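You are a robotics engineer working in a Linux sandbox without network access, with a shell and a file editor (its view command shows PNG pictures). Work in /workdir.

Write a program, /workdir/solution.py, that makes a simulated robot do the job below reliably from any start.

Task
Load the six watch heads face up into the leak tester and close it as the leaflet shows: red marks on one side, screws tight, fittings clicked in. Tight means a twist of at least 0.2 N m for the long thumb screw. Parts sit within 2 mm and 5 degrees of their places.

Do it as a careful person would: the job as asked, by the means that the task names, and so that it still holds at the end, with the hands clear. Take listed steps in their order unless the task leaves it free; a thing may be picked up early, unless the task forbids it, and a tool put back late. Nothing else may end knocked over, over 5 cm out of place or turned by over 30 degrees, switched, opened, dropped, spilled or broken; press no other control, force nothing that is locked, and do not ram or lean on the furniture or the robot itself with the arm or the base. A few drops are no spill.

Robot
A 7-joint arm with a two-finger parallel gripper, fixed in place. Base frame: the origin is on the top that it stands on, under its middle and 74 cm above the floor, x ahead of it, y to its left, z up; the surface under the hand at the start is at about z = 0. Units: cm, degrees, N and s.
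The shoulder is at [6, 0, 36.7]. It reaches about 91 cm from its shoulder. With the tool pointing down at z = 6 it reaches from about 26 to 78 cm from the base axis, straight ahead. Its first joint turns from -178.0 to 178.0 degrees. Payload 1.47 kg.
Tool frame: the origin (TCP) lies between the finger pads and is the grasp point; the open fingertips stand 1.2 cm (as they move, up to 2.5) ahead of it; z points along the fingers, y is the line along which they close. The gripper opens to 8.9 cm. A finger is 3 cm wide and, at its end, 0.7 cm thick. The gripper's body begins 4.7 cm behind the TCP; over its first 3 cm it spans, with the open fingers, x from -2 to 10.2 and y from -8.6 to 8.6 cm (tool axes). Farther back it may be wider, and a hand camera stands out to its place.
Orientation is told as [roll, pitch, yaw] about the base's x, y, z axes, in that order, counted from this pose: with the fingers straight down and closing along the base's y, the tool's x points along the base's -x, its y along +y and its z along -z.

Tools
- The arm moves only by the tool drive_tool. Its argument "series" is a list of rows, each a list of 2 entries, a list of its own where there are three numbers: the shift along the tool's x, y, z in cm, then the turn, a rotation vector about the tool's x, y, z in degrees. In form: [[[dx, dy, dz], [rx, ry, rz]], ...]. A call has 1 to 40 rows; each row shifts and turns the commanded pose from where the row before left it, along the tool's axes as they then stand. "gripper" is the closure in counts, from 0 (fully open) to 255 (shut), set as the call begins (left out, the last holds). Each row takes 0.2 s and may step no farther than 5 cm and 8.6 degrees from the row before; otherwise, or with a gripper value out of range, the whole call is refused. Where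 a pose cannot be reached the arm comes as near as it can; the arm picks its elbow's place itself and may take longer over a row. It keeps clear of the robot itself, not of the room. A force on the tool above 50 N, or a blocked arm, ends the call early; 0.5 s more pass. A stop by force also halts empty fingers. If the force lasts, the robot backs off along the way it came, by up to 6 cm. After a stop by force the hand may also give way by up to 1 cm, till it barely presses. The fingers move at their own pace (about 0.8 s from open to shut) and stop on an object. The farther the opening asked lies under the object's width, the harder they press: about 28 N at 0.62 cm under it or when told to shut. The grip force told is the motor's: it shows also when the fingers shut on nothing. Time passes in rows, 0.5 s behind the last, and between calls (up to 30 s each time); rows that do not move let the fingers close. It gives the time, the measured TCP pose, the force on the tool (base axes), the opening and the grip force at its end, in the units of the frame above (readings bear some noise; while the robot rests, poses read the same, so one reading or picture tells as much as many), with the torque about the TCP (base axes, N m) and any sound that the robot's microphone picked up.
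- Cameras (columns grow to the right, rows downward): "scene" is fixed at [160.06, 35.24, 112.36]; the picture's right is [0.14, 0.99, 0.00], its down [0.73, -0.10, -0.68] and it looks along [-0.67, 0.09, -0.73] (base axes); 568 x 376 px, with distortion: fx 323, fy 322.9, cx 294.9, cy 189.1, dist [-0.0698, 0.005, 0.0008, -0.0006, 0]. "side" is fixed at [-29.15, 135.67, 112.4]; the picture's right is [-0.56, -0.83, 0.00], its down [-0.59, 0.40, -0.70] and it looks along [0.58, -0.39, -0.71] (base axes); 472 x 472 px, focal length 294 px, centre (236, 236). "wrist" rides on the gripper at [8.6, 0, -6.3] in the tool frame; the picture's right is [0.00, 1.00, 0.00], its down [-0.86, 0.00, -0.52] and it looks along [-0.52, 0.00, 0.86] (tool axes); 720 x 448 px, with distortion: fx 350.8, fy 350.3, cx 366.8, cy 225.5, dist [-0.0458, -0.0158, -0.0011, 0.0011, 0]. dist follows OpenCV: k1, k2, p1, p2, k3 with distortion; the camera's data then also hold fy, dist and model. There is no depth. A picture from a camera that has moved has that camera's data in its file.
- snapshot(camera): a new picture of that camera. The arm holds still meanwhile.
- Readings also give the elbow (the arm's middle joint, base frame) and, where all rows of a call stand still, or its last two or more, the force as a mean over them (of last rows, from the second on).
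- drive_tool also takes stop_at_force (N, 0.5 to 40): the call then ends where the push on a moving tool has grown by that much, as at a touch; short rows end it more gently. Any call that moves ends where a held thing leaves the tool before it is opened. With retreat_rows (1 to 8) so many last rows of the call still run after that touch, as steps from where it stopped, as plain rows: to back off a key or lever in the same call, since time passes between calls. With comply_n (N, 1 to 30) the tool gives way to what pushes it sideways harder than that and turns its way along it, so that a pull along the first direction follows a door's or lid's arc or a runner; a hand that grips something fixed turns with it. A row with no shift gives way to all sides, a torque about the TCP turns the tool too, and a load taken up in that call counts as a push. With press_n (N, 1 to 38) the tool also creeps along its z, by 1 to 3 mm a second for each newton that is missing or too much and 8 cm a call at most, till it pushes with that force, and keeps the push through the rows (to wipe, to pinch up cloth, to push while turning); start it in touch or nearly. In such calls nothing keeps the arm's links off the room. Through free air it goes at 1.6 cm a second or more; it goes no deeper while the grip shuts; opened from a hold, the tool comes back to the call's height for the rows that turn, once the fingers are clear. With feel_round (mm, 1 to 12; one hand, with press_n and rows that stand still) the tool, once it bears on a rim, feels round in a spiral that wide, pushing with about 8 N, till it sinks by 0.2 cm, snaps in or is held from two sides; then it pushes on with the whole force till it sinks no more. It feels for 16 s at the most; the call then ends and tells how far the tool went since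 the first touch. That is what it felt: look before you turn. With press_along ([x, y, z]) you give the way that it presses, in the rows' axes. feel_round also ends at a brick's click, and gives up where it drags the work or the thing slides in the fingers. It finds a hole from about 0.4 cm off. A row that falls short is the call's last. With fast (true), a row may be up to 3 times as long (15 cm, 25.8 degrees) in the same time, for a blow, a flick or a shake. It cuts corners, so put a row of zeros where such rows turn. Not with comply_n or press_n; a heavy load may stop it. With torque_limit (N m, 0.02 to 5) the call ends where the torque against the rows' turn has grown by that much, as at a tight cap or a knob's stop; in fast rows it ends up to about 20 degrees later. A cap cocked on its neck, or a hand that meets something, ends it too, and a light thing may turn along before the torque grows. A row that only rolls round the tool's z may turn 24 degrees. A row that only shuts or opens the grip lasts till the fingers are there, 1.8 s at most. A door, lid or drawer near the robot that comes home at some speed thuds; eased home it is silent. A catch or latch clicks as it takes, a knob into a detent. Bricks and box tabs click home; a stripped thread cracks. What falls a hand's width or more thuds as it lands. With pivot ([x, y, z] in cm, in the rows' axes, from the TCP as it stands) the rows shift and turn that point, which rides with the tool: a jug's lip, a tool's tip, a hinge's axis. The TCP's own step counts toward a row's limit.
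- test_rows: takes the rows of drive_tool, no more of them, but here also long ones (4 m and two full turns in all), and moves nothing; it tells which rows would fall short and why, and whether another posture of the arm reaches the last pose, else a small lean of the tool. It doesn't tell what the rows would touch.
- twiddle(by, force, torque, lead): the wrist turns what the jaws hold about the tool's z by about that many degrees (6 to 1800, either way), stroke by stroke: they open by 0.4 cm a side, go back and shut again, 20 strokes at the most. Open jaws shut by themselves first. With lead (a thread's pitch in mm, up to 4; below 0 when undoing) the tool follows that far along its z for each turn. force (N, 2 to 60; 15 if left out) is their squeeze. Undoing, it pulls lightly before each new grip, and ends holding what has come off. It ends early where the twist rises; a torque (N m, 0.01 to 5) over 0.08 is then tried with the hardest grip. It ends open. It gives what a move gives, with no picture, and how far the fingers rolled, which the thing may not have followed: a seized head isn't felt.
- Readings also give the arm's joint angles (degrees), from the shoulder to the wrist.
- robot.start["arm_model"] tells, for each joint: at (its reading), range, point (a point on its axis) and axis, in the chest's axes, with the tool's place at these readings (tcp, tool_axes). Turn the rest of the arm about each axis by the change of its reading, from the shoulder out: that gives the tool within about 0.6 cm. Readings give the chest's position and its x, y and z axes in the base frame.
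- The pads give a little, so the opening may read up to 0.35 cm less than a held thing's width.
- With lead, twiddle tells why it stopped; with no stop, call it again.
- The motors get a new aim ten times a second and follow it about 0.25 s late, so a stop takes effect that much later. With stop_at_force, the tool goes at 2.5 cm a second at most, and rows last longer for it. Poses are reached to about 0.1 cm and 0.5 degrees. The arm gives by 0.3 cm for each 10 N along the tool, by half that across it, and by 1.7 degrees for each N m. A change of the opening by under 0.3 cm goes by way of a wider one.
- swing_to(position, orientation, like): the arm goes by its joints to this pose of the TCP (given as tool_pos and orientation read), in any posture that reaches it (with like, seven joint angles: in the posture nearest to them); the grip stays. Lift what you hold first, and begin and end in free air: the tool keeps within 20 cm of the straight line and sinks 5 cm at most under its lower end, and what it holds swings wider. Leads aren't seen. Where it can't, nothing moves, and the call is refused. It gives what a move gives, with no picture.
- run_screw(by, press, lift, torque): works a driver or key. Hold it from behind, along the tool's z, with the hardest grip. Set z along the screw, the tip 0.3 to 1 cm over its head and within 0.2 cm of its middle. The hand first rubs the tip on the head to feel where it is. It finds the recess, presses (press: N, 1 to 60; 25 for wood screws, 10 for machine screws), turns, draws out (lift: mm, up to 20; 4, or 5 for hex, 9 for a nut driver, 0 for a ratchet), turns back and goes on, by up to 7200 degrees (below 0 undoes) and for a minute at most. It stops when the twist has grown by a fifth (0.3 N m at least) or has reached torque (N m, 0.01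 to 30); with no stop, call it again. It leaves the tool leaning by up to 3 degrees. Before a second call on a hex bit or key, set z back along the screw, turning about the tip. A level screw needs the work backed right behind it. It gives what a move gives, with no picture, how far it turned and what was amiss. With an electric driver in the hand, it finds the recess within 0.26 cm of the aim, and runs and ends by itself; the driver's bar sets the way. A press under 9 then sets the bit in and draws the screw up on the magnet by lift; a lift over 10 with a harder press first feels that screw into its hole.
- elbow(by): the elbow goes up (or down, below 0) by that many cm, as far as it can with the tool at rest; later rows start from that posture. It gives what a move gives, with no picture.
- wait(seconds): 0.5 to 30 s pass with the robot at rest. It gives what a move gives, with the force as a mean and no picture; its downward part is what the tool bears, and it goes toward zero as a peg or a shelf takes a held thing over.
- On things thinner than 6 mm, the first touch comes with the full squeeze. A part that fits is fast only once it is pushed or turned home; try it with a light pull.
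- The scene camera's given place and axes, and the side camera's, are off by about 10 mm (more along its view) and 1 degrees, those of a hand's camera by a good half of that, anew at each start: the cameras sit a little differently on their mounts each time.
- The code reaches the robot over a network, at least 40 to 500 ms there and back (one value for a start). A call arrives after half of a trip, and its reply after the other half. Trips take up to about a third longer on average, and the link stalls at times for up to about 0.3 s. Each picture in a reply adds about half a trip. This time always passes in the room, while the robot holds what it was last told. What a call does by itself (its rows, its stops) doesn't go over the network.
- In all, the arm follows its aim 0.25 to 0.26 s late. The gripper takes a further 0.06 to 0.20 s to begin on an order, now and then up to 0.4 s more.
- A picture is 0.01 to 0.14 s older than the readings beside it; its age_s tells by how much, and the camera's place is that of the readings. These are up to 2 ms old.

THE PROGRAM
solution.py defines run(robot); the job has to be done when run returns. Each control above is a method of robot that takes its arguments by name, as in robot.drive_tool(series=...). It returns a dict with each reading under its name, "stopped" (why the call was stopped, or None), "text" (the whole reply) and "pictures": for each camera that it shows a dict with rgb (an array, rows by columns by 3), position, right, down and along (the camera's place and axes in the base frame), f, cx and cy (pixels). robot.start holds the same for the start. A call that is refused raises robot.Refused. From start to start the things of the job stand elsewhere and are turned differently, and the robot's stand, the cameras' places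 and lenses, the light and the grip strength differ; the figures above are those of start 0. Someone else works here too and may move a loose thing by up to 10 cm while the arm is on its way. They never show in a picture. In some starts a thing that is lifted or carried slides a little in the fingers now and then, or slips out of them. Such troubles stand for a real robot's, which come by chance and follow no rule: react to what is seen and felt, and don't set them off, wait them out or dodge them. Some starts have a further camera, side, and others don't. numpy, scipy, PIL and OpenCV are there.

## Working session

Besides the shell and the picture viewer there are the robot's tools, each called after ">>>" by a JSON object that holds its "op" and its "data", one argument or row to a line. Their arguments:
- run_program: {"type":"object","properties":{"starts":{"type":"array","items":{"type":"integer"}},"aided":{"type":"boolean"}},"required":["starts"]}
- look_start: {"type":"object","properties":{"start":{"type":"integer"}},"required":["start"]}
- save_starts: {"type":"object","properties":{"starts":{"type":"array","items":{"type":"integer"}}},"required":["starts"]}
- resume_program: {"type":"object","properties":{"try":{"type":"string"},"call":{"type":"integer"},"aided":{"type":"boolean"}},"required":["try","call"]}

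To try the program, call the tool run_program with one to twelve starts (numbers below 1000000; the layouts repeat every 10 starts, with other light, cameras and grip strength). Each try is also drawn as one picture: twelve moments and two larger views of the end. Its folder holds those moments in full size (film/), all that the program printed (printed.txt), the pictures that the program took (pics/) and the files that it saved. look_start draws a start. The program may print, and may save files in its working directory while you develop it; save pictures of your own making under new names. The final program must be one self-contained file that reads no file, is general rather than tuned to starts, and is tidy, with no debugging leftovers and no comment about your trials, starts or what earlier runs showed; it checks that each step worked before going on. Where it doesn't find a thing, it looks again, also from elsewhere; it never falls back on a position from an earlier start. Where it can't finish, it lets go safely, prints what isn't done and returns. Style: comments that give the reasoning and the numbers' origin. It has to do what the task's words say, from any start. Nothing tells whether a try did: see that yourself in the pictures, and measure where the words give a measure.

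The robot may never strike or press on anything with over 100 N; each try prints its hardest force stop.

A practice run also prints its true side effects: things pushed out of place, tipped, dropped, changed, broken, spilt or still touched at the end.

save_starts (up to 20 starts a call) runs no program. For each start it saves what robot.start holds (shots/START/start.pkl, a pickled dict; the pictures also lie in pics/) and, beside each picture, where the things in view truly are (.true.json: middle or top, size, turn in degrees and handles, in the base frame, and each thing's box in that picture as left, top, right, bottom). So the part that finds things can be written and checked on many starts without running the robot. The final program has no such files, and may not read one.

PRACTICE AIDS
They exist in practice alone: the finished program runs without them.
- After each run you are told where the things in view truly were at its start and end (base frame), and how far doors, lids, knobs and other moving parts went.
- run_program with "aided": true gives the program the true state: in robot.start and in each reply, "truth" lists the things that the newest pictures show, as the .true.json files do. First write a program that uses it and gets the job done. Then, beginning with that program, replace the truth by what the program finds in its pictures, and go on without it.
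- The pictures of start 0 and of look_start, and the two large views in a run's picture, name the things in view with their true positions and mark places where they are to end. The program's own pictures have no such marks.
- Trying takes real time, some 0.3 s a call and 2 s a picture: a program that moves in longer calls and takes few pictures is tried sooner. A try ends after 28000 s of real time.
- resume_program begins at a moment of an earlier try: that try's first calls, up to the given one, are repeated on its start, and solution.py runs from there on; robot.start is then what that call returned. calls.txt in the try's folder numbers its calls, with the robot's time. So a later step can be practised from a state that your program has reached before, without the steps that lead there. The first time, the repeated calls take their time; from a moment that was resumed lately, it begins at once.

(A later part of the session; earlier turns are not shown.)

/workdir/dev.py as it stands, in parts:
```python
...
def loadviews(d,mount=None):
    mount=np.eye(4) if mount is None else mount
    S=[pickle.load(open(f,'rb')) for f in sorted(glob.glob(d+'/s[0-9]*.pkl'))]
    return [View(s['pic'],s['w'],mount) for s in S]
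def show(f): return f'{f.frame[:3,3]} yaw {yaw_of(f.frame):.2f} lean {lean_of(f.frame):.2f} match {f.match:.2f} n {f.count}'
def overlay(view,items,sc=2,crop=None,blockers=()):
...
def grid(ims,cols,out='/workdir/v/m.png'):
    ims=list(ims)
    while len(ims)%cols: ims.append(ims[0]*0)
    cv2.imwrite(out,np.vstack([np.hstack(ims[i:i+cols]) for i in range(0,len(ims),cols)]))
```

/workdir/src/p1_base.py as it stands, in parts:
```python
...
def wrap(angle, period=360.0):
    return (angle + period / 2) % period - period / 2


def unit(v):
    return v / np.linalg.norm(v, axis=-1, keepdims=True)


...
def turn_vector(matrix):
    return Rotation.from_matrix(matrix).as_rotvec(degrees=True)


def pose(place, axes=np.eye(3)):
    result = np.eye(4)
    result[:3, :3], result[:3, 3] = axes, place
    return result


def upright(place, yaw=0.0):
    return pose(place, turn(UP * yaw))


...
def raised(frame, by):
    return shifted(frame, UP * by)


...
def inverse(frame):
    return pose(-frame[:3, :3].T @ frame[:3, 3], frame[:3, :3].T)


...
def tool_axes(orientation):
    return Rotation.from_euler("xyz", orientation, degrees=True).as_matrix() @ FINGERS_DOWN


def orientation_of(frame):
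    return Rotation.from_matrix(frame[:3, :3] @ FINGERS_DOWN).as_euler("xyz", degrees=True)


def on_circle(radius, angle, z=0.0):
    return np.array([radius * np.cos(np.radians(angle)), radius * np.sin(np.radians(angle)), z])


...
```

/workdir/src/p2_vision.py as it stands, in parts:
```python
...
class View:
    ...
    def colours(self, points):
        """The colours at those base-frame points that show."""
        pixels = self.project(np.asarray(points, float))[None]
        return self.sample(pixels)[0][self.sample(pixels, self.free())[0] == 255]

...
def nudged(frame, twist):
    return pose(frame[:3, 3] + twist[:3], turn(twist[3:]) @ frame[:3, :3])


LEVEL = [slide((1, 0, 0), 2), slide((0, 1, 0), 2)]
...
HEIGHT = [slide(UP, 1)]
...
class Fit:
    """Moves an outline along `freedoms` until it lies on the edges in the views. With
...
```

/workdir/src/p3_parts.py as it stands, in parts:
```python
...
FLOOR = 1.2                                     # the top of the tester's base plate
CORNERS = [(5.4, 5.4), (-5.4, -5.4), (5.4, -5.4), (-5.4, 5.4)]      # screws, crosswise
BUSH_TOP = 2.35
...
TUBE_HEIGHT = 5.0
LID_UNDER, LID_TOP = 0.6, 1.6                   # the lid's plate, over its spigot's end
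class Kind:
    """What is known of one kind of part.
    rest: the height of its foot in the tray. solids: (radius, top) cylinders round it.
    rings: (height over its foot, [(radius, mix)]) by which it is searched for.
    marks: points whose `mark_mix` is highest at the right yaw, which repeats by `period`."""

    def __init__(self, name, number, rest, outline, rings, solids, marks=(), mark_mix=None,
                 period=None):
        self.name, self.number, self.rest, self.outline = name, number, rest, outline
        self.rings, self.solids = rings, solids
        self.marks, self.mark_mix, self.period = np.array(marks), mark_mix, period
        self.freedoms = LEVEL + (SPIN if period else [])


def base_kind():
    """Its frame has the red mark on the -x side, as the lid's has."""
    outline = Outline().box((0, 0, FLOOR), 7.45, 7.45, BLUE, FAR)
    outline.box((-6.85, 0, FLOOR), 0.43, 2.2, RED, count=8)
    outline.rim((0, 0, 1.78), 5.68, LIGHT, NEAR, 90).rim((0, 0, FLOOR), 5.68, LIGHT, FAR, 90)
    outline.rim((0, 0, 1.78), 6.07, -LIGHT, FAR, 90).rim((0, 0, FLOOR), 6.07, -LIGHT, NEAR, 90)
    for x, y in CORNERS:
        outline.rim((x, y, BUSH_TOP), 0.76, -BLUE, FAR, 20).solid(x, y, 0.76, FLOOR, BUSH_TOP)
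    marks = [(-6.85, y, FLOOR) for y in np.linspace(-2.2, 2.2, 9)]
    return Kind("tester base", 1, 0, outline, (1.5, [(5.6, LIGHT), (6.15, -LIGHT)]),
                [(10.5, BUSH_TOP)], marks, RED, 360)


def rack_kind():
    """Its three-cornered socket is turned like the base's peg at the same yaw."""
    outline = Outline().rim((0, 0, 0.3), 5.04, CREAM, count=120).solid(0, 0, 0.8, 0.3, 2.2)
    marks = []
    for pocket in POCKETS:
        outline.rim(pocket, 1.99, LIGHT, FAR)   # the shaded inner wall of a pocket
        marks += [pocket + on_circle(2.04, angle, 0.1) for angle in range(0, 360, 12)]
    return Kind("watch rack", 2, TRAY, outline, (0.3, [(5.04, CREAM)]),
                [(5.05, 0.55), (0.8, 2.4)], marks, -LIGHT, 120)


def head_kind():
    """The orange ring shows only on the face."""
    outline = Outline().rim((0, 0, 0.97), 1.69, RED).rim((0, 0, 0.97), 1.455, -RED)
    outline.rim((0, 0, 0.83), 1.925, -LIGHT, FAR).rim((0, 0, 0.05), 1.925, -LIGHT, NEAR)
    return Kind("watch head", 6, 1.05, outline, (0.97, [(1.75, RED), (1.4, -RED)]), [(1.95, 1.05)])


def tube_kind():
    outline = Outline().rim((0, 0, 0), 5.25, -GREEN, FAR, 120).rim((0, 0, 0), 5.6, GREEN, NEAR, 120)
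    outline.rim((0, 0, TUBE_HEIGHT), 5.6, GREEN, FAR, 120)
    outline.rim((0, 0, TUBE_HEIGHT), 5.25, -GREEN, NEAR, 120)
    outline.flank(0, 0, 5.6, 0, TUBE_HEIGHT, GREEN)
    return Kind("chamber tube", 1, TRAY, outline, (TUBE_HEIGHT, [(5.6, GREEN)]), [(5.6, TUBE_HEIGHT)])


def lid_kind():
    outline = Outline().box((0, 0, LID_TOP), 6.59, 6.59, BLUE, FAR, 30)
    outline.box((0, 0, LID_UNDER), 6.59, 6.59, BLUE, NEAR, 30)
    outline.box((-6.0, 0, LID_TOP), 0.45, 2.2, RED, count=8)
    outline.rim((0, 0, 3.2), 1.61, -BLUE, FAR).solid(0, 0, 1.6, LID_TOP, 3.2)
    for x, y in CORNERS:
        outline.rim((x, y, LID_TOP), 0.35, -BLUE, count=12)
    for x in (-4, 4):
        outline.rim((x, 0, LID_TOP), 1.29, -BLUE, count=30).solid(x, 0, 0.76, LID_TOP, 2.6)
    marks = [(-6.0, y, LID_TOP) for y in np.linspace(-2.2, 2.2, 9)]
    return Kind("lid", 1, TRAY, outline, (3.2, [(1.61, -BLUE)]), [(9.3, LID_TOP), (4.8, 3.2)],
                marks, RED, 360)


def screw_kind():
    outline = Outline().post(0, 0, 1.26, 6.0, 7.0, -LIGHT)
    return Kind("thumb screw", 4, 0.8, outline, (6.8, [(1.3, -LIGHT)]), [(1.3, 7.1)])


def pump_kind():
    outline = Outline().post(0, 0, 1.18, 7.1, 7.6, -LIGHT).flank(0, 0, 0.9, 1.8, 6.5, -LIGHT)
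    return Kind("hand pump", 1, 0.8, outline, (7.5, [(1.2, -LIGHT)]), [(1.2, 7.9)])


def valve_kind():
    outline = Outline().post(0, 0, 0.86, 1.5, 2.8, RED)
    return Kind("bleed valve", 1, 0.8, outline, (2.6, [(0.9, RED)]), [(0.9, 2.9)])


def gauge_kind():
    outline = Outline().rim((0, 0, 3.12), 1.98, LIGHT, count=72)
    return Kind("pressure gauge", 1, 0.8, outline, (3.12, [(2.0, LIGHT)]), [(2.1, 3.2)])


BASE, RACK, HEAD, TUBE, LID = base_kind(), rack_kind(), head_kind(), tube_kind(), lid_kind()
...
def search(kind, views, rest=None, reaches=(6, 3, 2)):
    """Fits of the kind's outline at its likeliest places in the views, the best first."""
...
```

View /workdir/v/m.png

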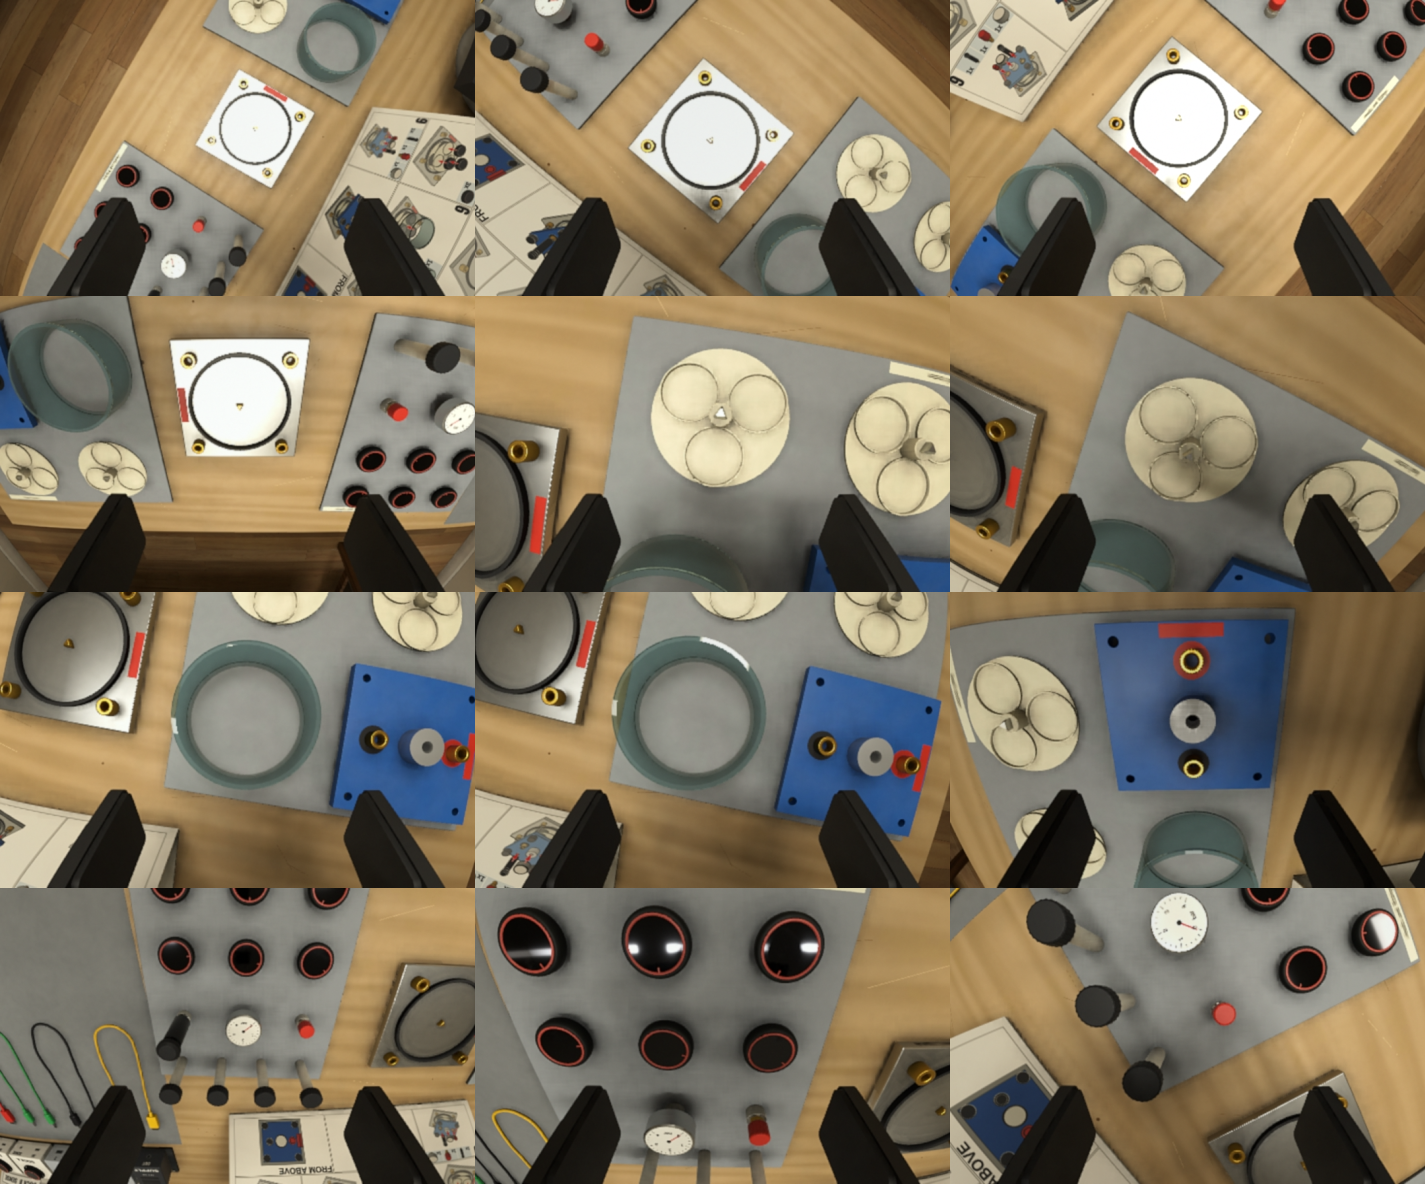

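```bash
cd /workdir; cat runs/007_start18/solution.py | tail -60; cut -c1-220 runs/007_start18/printed.txt | head -80
```

```text
def counts(w):
    a=np.arcsin((w/2-0.9)/5.5); return int(np.clip(round((np.radians(40.15)-a)/0.85*255),0,255))
class Arm:
    def __init__(s,robot):
        s.r=robot; s.last=robot.start; s.sync(); s.n=0
    def sync(s):
        s.p=np.array(s.last['tool_pos']); s.o=np.array(s.last['orientation'],float)
    def path(s,p,o,step,ang,line=False):
        p=np.array(p,float); o=np.array(o,float)
        a0=azim(s.p); a1=a0+wrap(azim(p)-a0)
        j7=s.last['joint angles'][6]
        h0=-j7+wrap(s.o[2]-a0-180+j7); h1=wrap(o[2]-a1-180)
        r0=np.linalg.norm(s.p[:2]-AX); r1=np.linalg.norm(p[:2]-AX)
        def at(t):
            a=a0+(a1-a0)*t; r=r0+(r1-r0)*t
            q=s.p+(p-s.p)*t
            if not line: q[:2]=AX+r*np.array([np.cos(np.radians(a)),np.sin(np.radians(a))])
            oo=s.o+(o-s.o)*t; oo[2]=a+180+h0+(h1-h0)*t
            return q,rpy2R(oo)
        n=1
        while True:
            P=[at(i/n) for i in range(n+1)]
            rows=[[(A[1].T@(B[0]-A[0])).tolist(),np.degrees(Rot.from_matrix(A[1].T@B[1]).as_rotvec()).tolist()] for A,B in zip(P,P[1:])]
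            if max(np.linalg.norm(r[0]) for r in rows)<=step and max(np.linalg.norm(r[1]) for r in rows)<=ang and n>=abs(h1-h0)/30: return rows
            n+=1
    def go(s,p,o,step=4.0,ang=8.0,line=False,quiet=False,**k):
        rows=s.path(p,o,step,ang,line)
        for i in range(0,len(rows),40):
            s.last=s.r.drive_tool(series=rows[i:i+40],**k)
        s.p=np.array(p,float); s.o=np.array(o,float)
        e=np.array(s.last['tool_pos'])-s.p
        if not quiet: print('go',np.round(p,2),np.round(o,1),'err',e.round(2),wrap(np.array(s.last['orientation'])-o).round(1),s.last['stopped'],s.last['joint angles'],s.last['ft_force'],s.last['grip_width'])
        if s.last['stopped'] or np.linalg.norm(e)>0.5: print(s.last['text']); s.sync()
        return s.last
    def snap(s,name=None,cam='wrist'):
        s.last=s.r.wait(seconds=0.5)
        r=s.r.snapshot(camera=cam)
        pic=r['pictures'][cam]
        if name is None: name='s%02d'%s.n
        s.n+=1
        pickle.dump(dict(pic=pic,pos=s.last['tool_pos'],ori=s.last['orientation'],w=s.last['grip_width'],q=s.last['joint angles'],truth=r.get('truth')),open(f'{name}.pkl','wb'))
        return r
    def view(s,target,dist,yaw,pitch,off=0):
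        R=rpy2R([0,pitch,yaw])
        ray=CAMA*np.cos(np.radians(off))+np.array([0.8555,0,0.5179])*np.sin(np.radians(off))
        p=np.array(target,float)-R@(CAMP+dist*ray)
        s.go(p,[0,pitch,yaw]); return s.snap()
def run(robot):
    a=Arm(robot)
    r=robot.swing_to(position=[50,0,30],orientation=[0,0,180],like=[0,-10,0,120,0,60,0]); a.last=r; a.sync()
    a.go([52,0,14],[0,0,180])
    def st(tag,d,n,rv=(0,0,0),**k):
        for i in range(n):
            r=robot.drive_tool(series=[[list(d),list(rv)]],**k); print(tag,r['tool_pos'],r['orientation'],r['joint angles'])
    st('0',[0,0,0],3)
    st('y+',[0,-0.02,0],12); st('y-',[0,0.02,0],12)
    st('x+',[0.02,0,0],10); st('x-',[-0.02,0,0],10)
    st('dn',[0,0,0.1],10); st('up',[0,0,-0.1],5)
    st('dnF',[0,0,0.3],5,stop_at_force=5)
    st('rz',[0,0,0],8,(0,0,0.15))
go [52  0 14] [  0   0 180] err [-0.02 -0.02 -0.23] [-0.1  0.  -0.1] None [2.4, 16.8, -2.4, 130.8, 1.4, 32.4, -1.0] [-1.3, 0.1, -0.2] 8.89
0 [51.99, -0.02, 13.81] [-0.1, 0.0, 179.9] [2.4, 16.8, -2.4, 130.8, 1.4, 32.4, -1.0]
0 [51.99, -0.02, 13.81] [-0.1, 0.0, 179.9] [2.4, 16.8, -2.4, 130.8, 1.4, 32.4, -1.0]
0 [51.99, -0.02, 13.81] [-0.1, 0.0, 179.9] [2.4, 16.8, -2.4, 130.8, 1.4, 32.4, -1.0]
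y+ [51.99, -0.02, 13.81] [-0.1, 0.0, 179.9] [2.4, 16.8, -2.4, 130.8, 1.4, 32.4, -1.0]
y+ [51.98, 0.08, 13.91] [-0.1, 0.0, 179.9] [2.5, 16.6, -2.4, 130.8, 1.4, 32.5, -0.9]
y+ [51.98, 0.07, 13.91] [-0.1, 0.0, 179.9] [2.5, 16.6, -2.4, 130.8, 1.4, 32.5, -0.9]
y+ [51.98, 0.07, 13.91] [-0.1, 0.0, 179.9] [2.5, 16.6, -2.4, 130.8, 1.4, 32.5, -0.9]
y+ [51.98, -0.05, 14.0] [-0.1, 0.0, 179.9] [2.4, 16.5, -2.4, 130.8, 1.4, 32.7, -1.0]
y+ [51.97, 0.08, 14.0] [-0.1, 0.0, 179.9] [2.5, 16.5, -2.4, 130.8, 1.4, 32.7, -0.8]
y+ [51.97, 0.07, 14.0] [-0.1, 0.0, 179.9] [2.5, 16.5, -2.4, 130.8, 1.4, 32.7, -0.9]
y+ [52.09, 0.17, 13.9] [-0.1, 0.0, 179.9] [2.6, 16.8, -2.3, 130.6, 1.4, 32.6, -0.7]
y+ [52.09, 0.17, 13.89] [-0.1, 0.0, 179.9] [2.6, 16.8, -2.3, 130.6, 1.4, 32.6, -0.7]
y+ [51.97, 0.15, 13.87] [-0.1, 0.0, 179.9] [2.6, 16.6, -2.4, 130.9, 1.4, 32.5, -0.7]
y+ [52.08, 0.16, 13.9] [-0.1, 0.0, 179.9] [2.6, 16.8, -2.3, 130.6, 1.4, 32.6, -0.7]
y+ [52.08, 0.25, 13.87] [-0.1, 0.0, 179.9] [2.7, 16.8, -2.3, 130.6, 1.3, 32.6, -0.6]
y- [52.08, 0.25, 13.88] [-0.1, 0.0, 179.9] [2.7, 16.8, -2.3, 130.6, 1.4, 32.6, -0.6]
y- [51.97, 0.25, 13.88] [-0.1, 0.0, 179.9] [2.7, 16.6, -2.3, 130.9, 1.3, 32.5, -0.6]
y- [52.09, 0.15, 14.0] [-0.1, 0.1, 179.9] [2.6, 16.6, -2.4, 130.7, 1.4, 32.7, -0.7]
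y- [51.94, 0.17, 13.96] [-0.1, 0.0, 179.9] [2.6, 16.5, -2.4, 130.9, 1.4, 32.6, -0.7]
y- [52.08, 0.16, 13.97] [-0.1, 0.0, 179.9] [2.6, 16.7, -2.3, 130.6, 1.4, 32.7, -0.7]
y- [52.07, 0.16, 13.96] [-0.1, 0.0, 179.9] [2.6, 16.7, -2.3, 130.6, 1.4, 32.7, -0.7]
y- [52.07, 0.16, 13.96] [-0.1, 0.0, 179.9] [2.6, 16.7, -2.3, 130.6, 1.4, 32.7, -0.7]
y- [52.09, 0.06, 13.96] [-0.1, 0.0, 179.9] [2.5, 16.7, -2.4, 130.6, 1.4, 32.7, -0.8]
y- [52.09, 0.07, 13.96] [-0.1, 0.0, 179.9] [2.5, 16.7, -2.4, 130.6, 1.4, 32.7, -0.8]
y- [52.08, -0.03, 13.97] [-0.1, 0.0, 179.9] [2.4, 16.7, -2.4, 130.6, 1.4, 32.7, -1.0]
y- [51.98, 0.07, 13.95] [-0.1, 0.0, 179.9] [2.5, 16.5, -2.4, 130.8, 1.4, 32.6, -0.8]
y- [51.98, -0.05, 13.96] [-0.1, 0.0, 179.9] [2.4, 16.6, -2.4, 130.8, 1.4, 32.6, -1.0]
x+ [51.98, -0.04, 13.96] [-0.1, 0.0, 179.9] [2.4, 16.6, -2.4, 130.8, 1.4, 32.6, -1.0]
x+ [51.98, -0.04, 13.96] [-0.1, 0.0, 179.9] [2.4, 16.6, -2.4, 130.8, 1.4, 32.6, -1.0]
x+ [51.98, -0.04, 13.96] [-0.1, 0.0, 179.9] [2.4, 16.6, -2.4, 130.8, 1.4, 32.6, -1.0]
x+ [51.98, -0.04, 13.96] [-0.1, 0.0, 179.9] [2.4, 16.6, -2.4, 130.8, 1.4, 32.6, -1.0]
x+ [51.98, -0.04, 13.96] [-0.1, 0.0, 179.9] [2.4, 16.6, -2.4, 130.8, 1.4, 32.6, -1.0]
x+ [52.07, 0.09, 13.97] [-0.1, 0.0, 179.9] [2.5, 16.7, -2.4, 130.6, 1.4, 32.7, -0.8]
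x+ [52.08, -0.01, 13.97] [-0.1, 0.0, 179.9] [2.4, 16.7, -2.4, 130.6, 1.4, 32.7, -1.0]
x+ [52.08, -0.0, 13.96] [-0.1, 0.0, 179.9] [2.4, 16.7, -2.4, 130.6, 1.4, 32.7, -1.0]
x+ [52.08, -0.0, 13.96] [-0.1, 0.0, 179.9] [2.4, 16.7, -2.4, 130.6, 1.4, 32.7, -1.0]
x+ [52.2, -0.0, 13.93] [-0.1, 0.0, 179.9] [2.4, 16.9, -2.4, 130.4, 1.4, 32.8, -1.0]
x- [52.17, 0.1, 13.94] [-0.1, 0.0, 179.9] [2.5, 16.9, -2.4, 130.4, 1.4, 32.7, -0.8]
x- [52.17, 0.09, 13.95] [-0.1, 0.0, 179.9] [2.5, 16.8, -2.4, 130.4, 1.4, 32.7, -0.8]
x- [52.17, 0.09, 13.94] [-0.1, 0.0, 179.9] [2.5, 16.8, -2.4, 130.4, 1.4, 32.7, -0.8]
x- [52.15, 0.11, 14.03] [-0.1, 0.0, 179.9] [2.5, 16.7, -2.4, 130.4, 1.4, 32.9, -0.8]
x- [52.16, 0.11, 14.03] [-0.1, 0.0, 179.9] [2.5, 16.7, -2.4, 130.4, 1.4, 32.9, -0.8]
x- [52.17, -0.04, 13.92] [-0.1, 0.0, 179.9] [2.4, 16.9, -2.4, 130.4, 1.4, 32.7, -1.0]
x- [52.07, -0.02, 13.92] [-0.1, 0.0, 179.9] [2.4, 16.7, -2.4, 130.6, 1.4, 32.6, -1.0]
x- [51.99, -0.03, 13.93] [-0.1, 0.0, 179.9] [2.4, 16.6, -2.4, 130.8, 1.4, 32.5, -1.0]
x- [51.99, -0.03, 13.95] [-0.1, 0.0, 179.9] [2.4, 16.6, -2.4, 130.8, 1.4, 32.6, -1.0]
x- [52.0, 0.07, 13.92] [-0.1, 0.0, 179.9] [2.5, 16.6, -2.4, 130.9, 1.4, 32.5, -0.8]
dn [52.08, -0.04, 13.87] [-0.1, 0.1, 179.9] [2.4, 16.8, -2.4, 130.7, 1.4, 32.5, -1.0]
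dn [52.05, -0.01, 13.75] [-0.1, 0.0, 179.9] [2.4, 16.9, -2.4, 130.7, 1.4, 32.3, -1.0]
dn [52.04, -0.02, 13.66] [-0.1, 0.0, 179.9] [2.4, 17.1, -2.4, 130.7, 1.4, 32.2, -1.0]
dn [52.05, -0.03, 13.52] [-0.1, 0.0, 179.9] [2.4, 17.2, -2.4, 130.7, 1.4, 32.0, -1.0]
dn [52.01, -0.0, 13.45] [-0.1, 0.0, 179.9] [2.4, 17.4, -2.4, 130.7, 1.4, 31.9, -1.0]
dn [52.01, -0.01, 13.33] [-0.1, 0.0, 179.9] [2.4, 17.5, -2.3, 130.8, 1.5, 31.7, -1.0]
dn [52.03, -0.01, 13.22] [-0.1, 0.0, 179.9] [2.4, 17.7, -2.3, 130.8, 1.5, 31.6, -1.0]
dn [51.92, -0.0, 13.26] [-0.1, 0.0, 179.9] [2.4, 17.5, -2.3, 131.0, 1.5, 31.5, -1.0]
dn [51.92, -0.14, 13.12] [-0.1, 0.0, 179.9] [2.3, 17.7, -2.4, 131.0, 1.5, 31.3, -1.2]
dn [51.93, 0.01, 13.03] [-0.1, 0.0, 180.0] [4.9, 17.9, -4.8, 131.0, 3.1, 31.2, -2.3]
up [51.94, -0.05, 13.11] [-0.1, 0.0, 179.9] [4.9, 17.7, -4.9, 131.0, 3.0, 31.3, -2.1]
up [52.03, -0.05, 13.24] [-0.1, 0.0, 179.9] [5.0, 17.8, -4.9, 130.7, 3.0, 31.6, -2.1]
up [51.95, -0.05, 13.2] [-0.1, 0.0, 179.9] [4.9, 17.6, -4.9, 131.0, 3.0, 31.5, -2.1]
up [51.92, -0.05, 13.35] [-0.1, 0.1, 179.9] [5.0, 17.4, -4.9, 131.0, 2.9, 31.7, -2.1]
up [51.93, 0.04, 13.45] [-0.1, 0.0, 179.9] [5.1, 17.2, -4.9, 131.0, 2.9, 31.8, -1.9]
dnF [51.91, 0.05, 13.1] [-0.1, 0.0, 179.9] [5.0, 17.7, -4.8, 131.0, 3.0, 31.4, -2.0]
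dnF [51.94, 0.03, 12.84] [-0.1, 0.0, 179.9] [5.0, 18.2, -4.8, 131.0, 3.0, 30.9, -2.1]
dnF [51.94, 0.16, 12.49] [-0.1, 0.0, 179.9] [5.0, 18.7, -4.7, 131.0, 3.1, 30.4, -2.0]
dnF [52.06, 0.05, 12.29] [-0.1, 0.0, 179.9] [4.9, 19.2, -4.7, 130.7, 3.2, 30.2, -2.2]
dnF [51.98, 0.04, 11.93] [-0.1, 0.0, 179.9] [4.9, 19.6, -4.6, 130.9, 3.3, 29.7, -2.3]
rz [52.0, 0.04, 11.97] [-0.1, 0.0, 179.9] [4.9, 19.5, -4.6, 130.9, 3.3, 29.6, -2.3]
rz [52.0, 0.04, 11.97] [-0.1, 0.0, 179.9] [4.9, 19.5, -4.6, 130.9, 3.3, 29.6, -2.3]
rz [52.08, 0.03, 11.97] [-0.1, 0.0, 179.4] [5.0, 19.7, -4.7, 130.7, 3.3, 29.7, -1.8]
rz [52.08, 0.03, 11.97] [-0.1, 0.0, 179.4] [4.9, 19.7, -4.7, 130.7, 3.3, 29.7, -1.8]
rz [52.0, 0.04, 11.96] [-0.1, 0.0, 179.4] [4.9, 19.5, -4.7, 130.9, 3.3, 29.6, -1.8]
rz [52.01, 0.04, 11.97] [-0.1, 0.0, 179.4] [4.9, 19.5, -4.7, 130.9, 3.3, 29.6, -1.8]
rz [52.0, 0.04, 11.96] [-0.1, 0.0, 178.9] [5.0, 19.5, -4.8, 130.9, 3.4, 29.6, -1.3]
rz [52.0, 0.04, 11.96] [-0.1, 0.0, 178.9] [5.0, 19.5, -4.8, 130.9, 3.4, 29.6, -1.3]
```

```bash
cd /workdir; cat > src/p4_arm.py <<'E'
# ----------------------------------------------------------------------------------------
# The arm
# ----------------------------------------------------------------------------------------

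SHOULDER = np.array([6.0, 0.0, 36.7])
STILL = [[0, 0, 0], [0, 0, 0]]                  # a row that lets 0.2 s pass


def hand_pose(place, yaw, pitch=0.0):
    """A tool pose with the fingers closing level. Pitch raises the camera's side."""
    return pose(place, tool_axes([0, pitch, yaw]))


def azimuth(place):
    return np.degrees(np.arctan2(place[1] - SHOULDER[1], place[0] - SHOULDER[0]))


def polar(tool):
    """Azimuth, radius, height, roll, pitch and heading. At heading 0 the camera is on the far
    side and the last joint in the middle of its range."""
    place = tool[:3, 3]
    roll, pitch, yaw = orientation_of(tool)
    return np.array([azimuth(place), np.linalg.norm((place - SHOULDER)[:2]), place[2],
                     roll, pitch, wrap(yaw - azimuth(place) - 180)])


def from_polar(values):
    angle, radius, height, roll, pitch, heading = values
    return pose(SHOULDER * (1, 1, 0) + on_circle(radius, angle, height),
                tool_axes([roll, pitch, angle + 180 + heading]))


def arc(start, goal, pace=4.0):
    """Poses from start to goal round the first joint, so that the wrist never winds up."""
    first, change = polar(start), polar(goal) - polar(start)
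    change[0] = wrap(change[0])
    length = np.hypot(np.linalg.norm(change[1:3]),
                      np.radians(change[0]) * (first[1] + max(change[1], 0)))
    angle = np.linalg.norm([change[3], change[4], change[0] + change[5]])
    count = int(max(length / pace, angle / 8)) + 1
    return [from_polar(first + change * k / count) for k in range(1, count + 1)]


def line(start, goal, pace=4.0):
    shift, vector = goal[:3, 3] - start[:3, 3], turn_vector(goal[:3, :3] @ start[:3, :3].T)
    count = int(max(np.linalg.norm(shift) / pace, np.linalg.norm(vector) / 8)) + 1
    return [nudged(start, np.r_[shift, vector] * k / count) for k in range(1, count + 1)]


def in_reach(tool):
    """Whether the arm gets there with its elbow up. By the arm's model the wrist point lies
    24.7 cm behind the TCP and 7.6 cm inward; the elbow's limits keep it between 13.4 and
    64.9 cm from the shoulder. A sideways lean uses up the last joint's +-175 degrees."""
    along = tool[:3, 2]
    flange = tool[:3, 3] - 24.7 * along - SHOULDER
    outward = unit(flange * (1, 1, 0))
    stretch = np.linalg.norm(flange - 7.6 * unit(outward - (outward @ along) * along))
    sideways = np.degrees(np.arcsin(abs(np.cross(outward, along)[2])))
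    return 14.0 < stretch < 63.6 and abs(polar(tool)[5]) + 2 * sideways < 150


class Arm:
    """`tool` is the measured pose. `aim` is the commanded one, from which rows count."""

    def __init__(self, robot):
        self.robot = robot
        self._read(robot.start)
        self.aim = self.tool

    def _read(self, reply):
        self.reply = reply
        self.tool = pose(reply["tool_pos"], tool_axes(reply["orientation"]))
        self.width = reply["grip_width"]
        self.force = np.array(reply["ft_force"])

    def call(self, name, **arguments):
        """A control that moves the tool in a way of its own."""
        self._read(getattr(self.robot, name)(**arguments))
        self.aim = self.tool

    def follow(self, poses, rest=0, **options):
        """Drives through the poses and rests for some rows. False if it was stopped."""
        steps = [inverse(a) @ b for a, b in zip([self.aim] + poses, poses)]
        rows = [[step[:3, 3].tolist(), turn_vector(step[:3, :3]).tolist()] for step in steps]
        rows += [STILL] * rest
        for first in range(0, len(rows), 40):
            self._read(self.robot.drive_tool(series=rows[first:first + 40], **options))
            if self.reply["stopped"]:
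                break
        self.aim = poses[-1] if poses else self.aim
        miss = np.linalg.norm(self.aim[:3, 3] - self.tool[:3, 3])
        twist = np.linalg.norm(turn_vector(self.aim[:3, :3] @ self.tool[:3, :3].T))
        if self.reply["stopped"] or miss > 0.8 or twist > 3:
            self.aim = self.tool
            return False
        return True

    def move(self, goal, pace=4.0, **options):
        return self.follow(line(self.aim, goal, pace), **options)

    def rise(self, by, **options):
        return self.move(raised(self.aim, by), **options)

    def fingers(self, width):
        """Sets the opening; 0 grips. The links turn 48.7 degrees over the 255 counts."""
        angle = np.degrees(np.arcsin((width / 2 - 0.9) / 5.5))
        counts = 255 if width == 0 else int(np.clip((40.15 - angle) / 48.7 * 255, 0, 255))
        self.follow([], rest=1, gripper=counts)

    def straighten(self):
        """Brings the elbow back over the line to the hand, where every joint has room."""
        joints = self.reply["joint angles"]
        if abs(joints[2]) > 30 or abs(joints[4]) > 70:
            angle, _, _, _, _, heading = polar(self.aim)
            goal = self.aim
            self.call("swing_to", position=goal[:3, 3].tolist(),
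                      orientation=orientation_of(goal).tolist(),
                      like=[angle, 0, 0, 120, 0, 40, -heading])
            self.aim = goal


E
python3 - <<'E'
import re
p='/workdir/src/p3_parts.py'
s=open(p).read()
s=s.replace('''    rest: the height of its foot in the tray. solids: (radius, top) cylinders round it.
''','''    rest: the height of its foot in the tray. solids: (x, y, radius, top) cylinders round it.
''')
s=s.replace("[(10.5, BUSH_TOP)], marks","[(0, 0, 7.5, FLOOR)] + [(x, y, 0.8, BUSH_TOP) for x, y in CORNERS],\n                marks")
s=s.replace("[(5.05, 0.55), (0.8, 2.4)]","[(0, 0, 5.05, 0.3), (0, 0, 0.8, 2.4)]")
s=s.replace("[(1.95, 1.05)]","[(0, 0, 1.95, 1.05)]").replace("[(5.6, TUBE_HEIGHT)]","[(0, 0, 5.6, TUBE_HEIGHT)]")
s=s.replace("[(9.3, LID_TOP), (4.8, 3.2)]","[(0, 0, 9.3, LID_TOP), (0, 0, 1.6, 3.2), (-4, 0, 0.8, 2.6), (4, 0, 0.8, 2.6)]")
s=s.replace("[(1.3, 7.1)]","[(0, 0, 1.3, 7.1)]").replace("[(1.2, 7.9)]","[(0, 0, 1.2, 7.9)]").replace("[(0.9, 2.9)]","[(0, 0, 0.9, 2.9)]").replace("[(2.1, 3.2)]","[(0, 0, 2.1, 3.2)]")
open(p,'w').write(s)
E
cat > t5.py <<'E'
from dev import *
V=loadviews('runs/005_start2')
f=search(BASE,V[:1],reaches=(10,6,3,2))[0]
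f=Fit(BASE.outline,f.frame,[V[i] for i in(0,1,4,6,8,9)],BASE.freedoms+HEIGHT,(30,20,12,6,3,2,2),calibrate=True)
np.save('v/mount005.npy',V[0].mount)
VS=[V[i] for i in (0,2,3,15,17,20)]
f=Fit(TUBE.outline,upright((15.9,-31.7,.6)),VS,LEVEL); print(show(f))
grid([overlay(v,[(TUBE.outline,f.frame)],2,480) for v in VS],3)
for v in VS[:4]:
    for r,z in((4,0),(5.0,0),(5.3,2.5),(6.5,0)):
        c=v.colours([f.frame[:3,3]+on_circle(r,a,z) for a in range(0,360,10)]); print(r,z,np.median(c,0),end=' ')
    print()
E
python3 t5.py
```

```text
[ 15.829 -31.745   0.6  ] yaw -0.00 lean 0.00 match 0.36 n 1392
4 0 [139.525 139.362 130.623] 5.0 0 [115.609 120.371 111.891] 5.3 2.5 [79.408 92.926 85.347] 6.5 0 [125.078 124.59  115.387] 
4 0 [104.651 116.651 109.   ] 5.0 0 [80.867 87.392 77.953] 5.3 2.5 [83.    98.844 88.25 ] 6.5 0 [135.392 136.93  126.867] 
4 0 [101.415 100.624  92.408] 5.0 0 [84.506 90.188 81.738] 5.3 2.5 [70.429 81.17  73.908] 6.5 0 [108.188 108.182  99.086] 
4 0 [148.133 148.21  139.156] 5.0 0 [133.628 133.609 124.784] 5.3 2.5 [77.078 90.904 83.99 ] 6.5 0 [ 86.836 105.152  97.523] 
```

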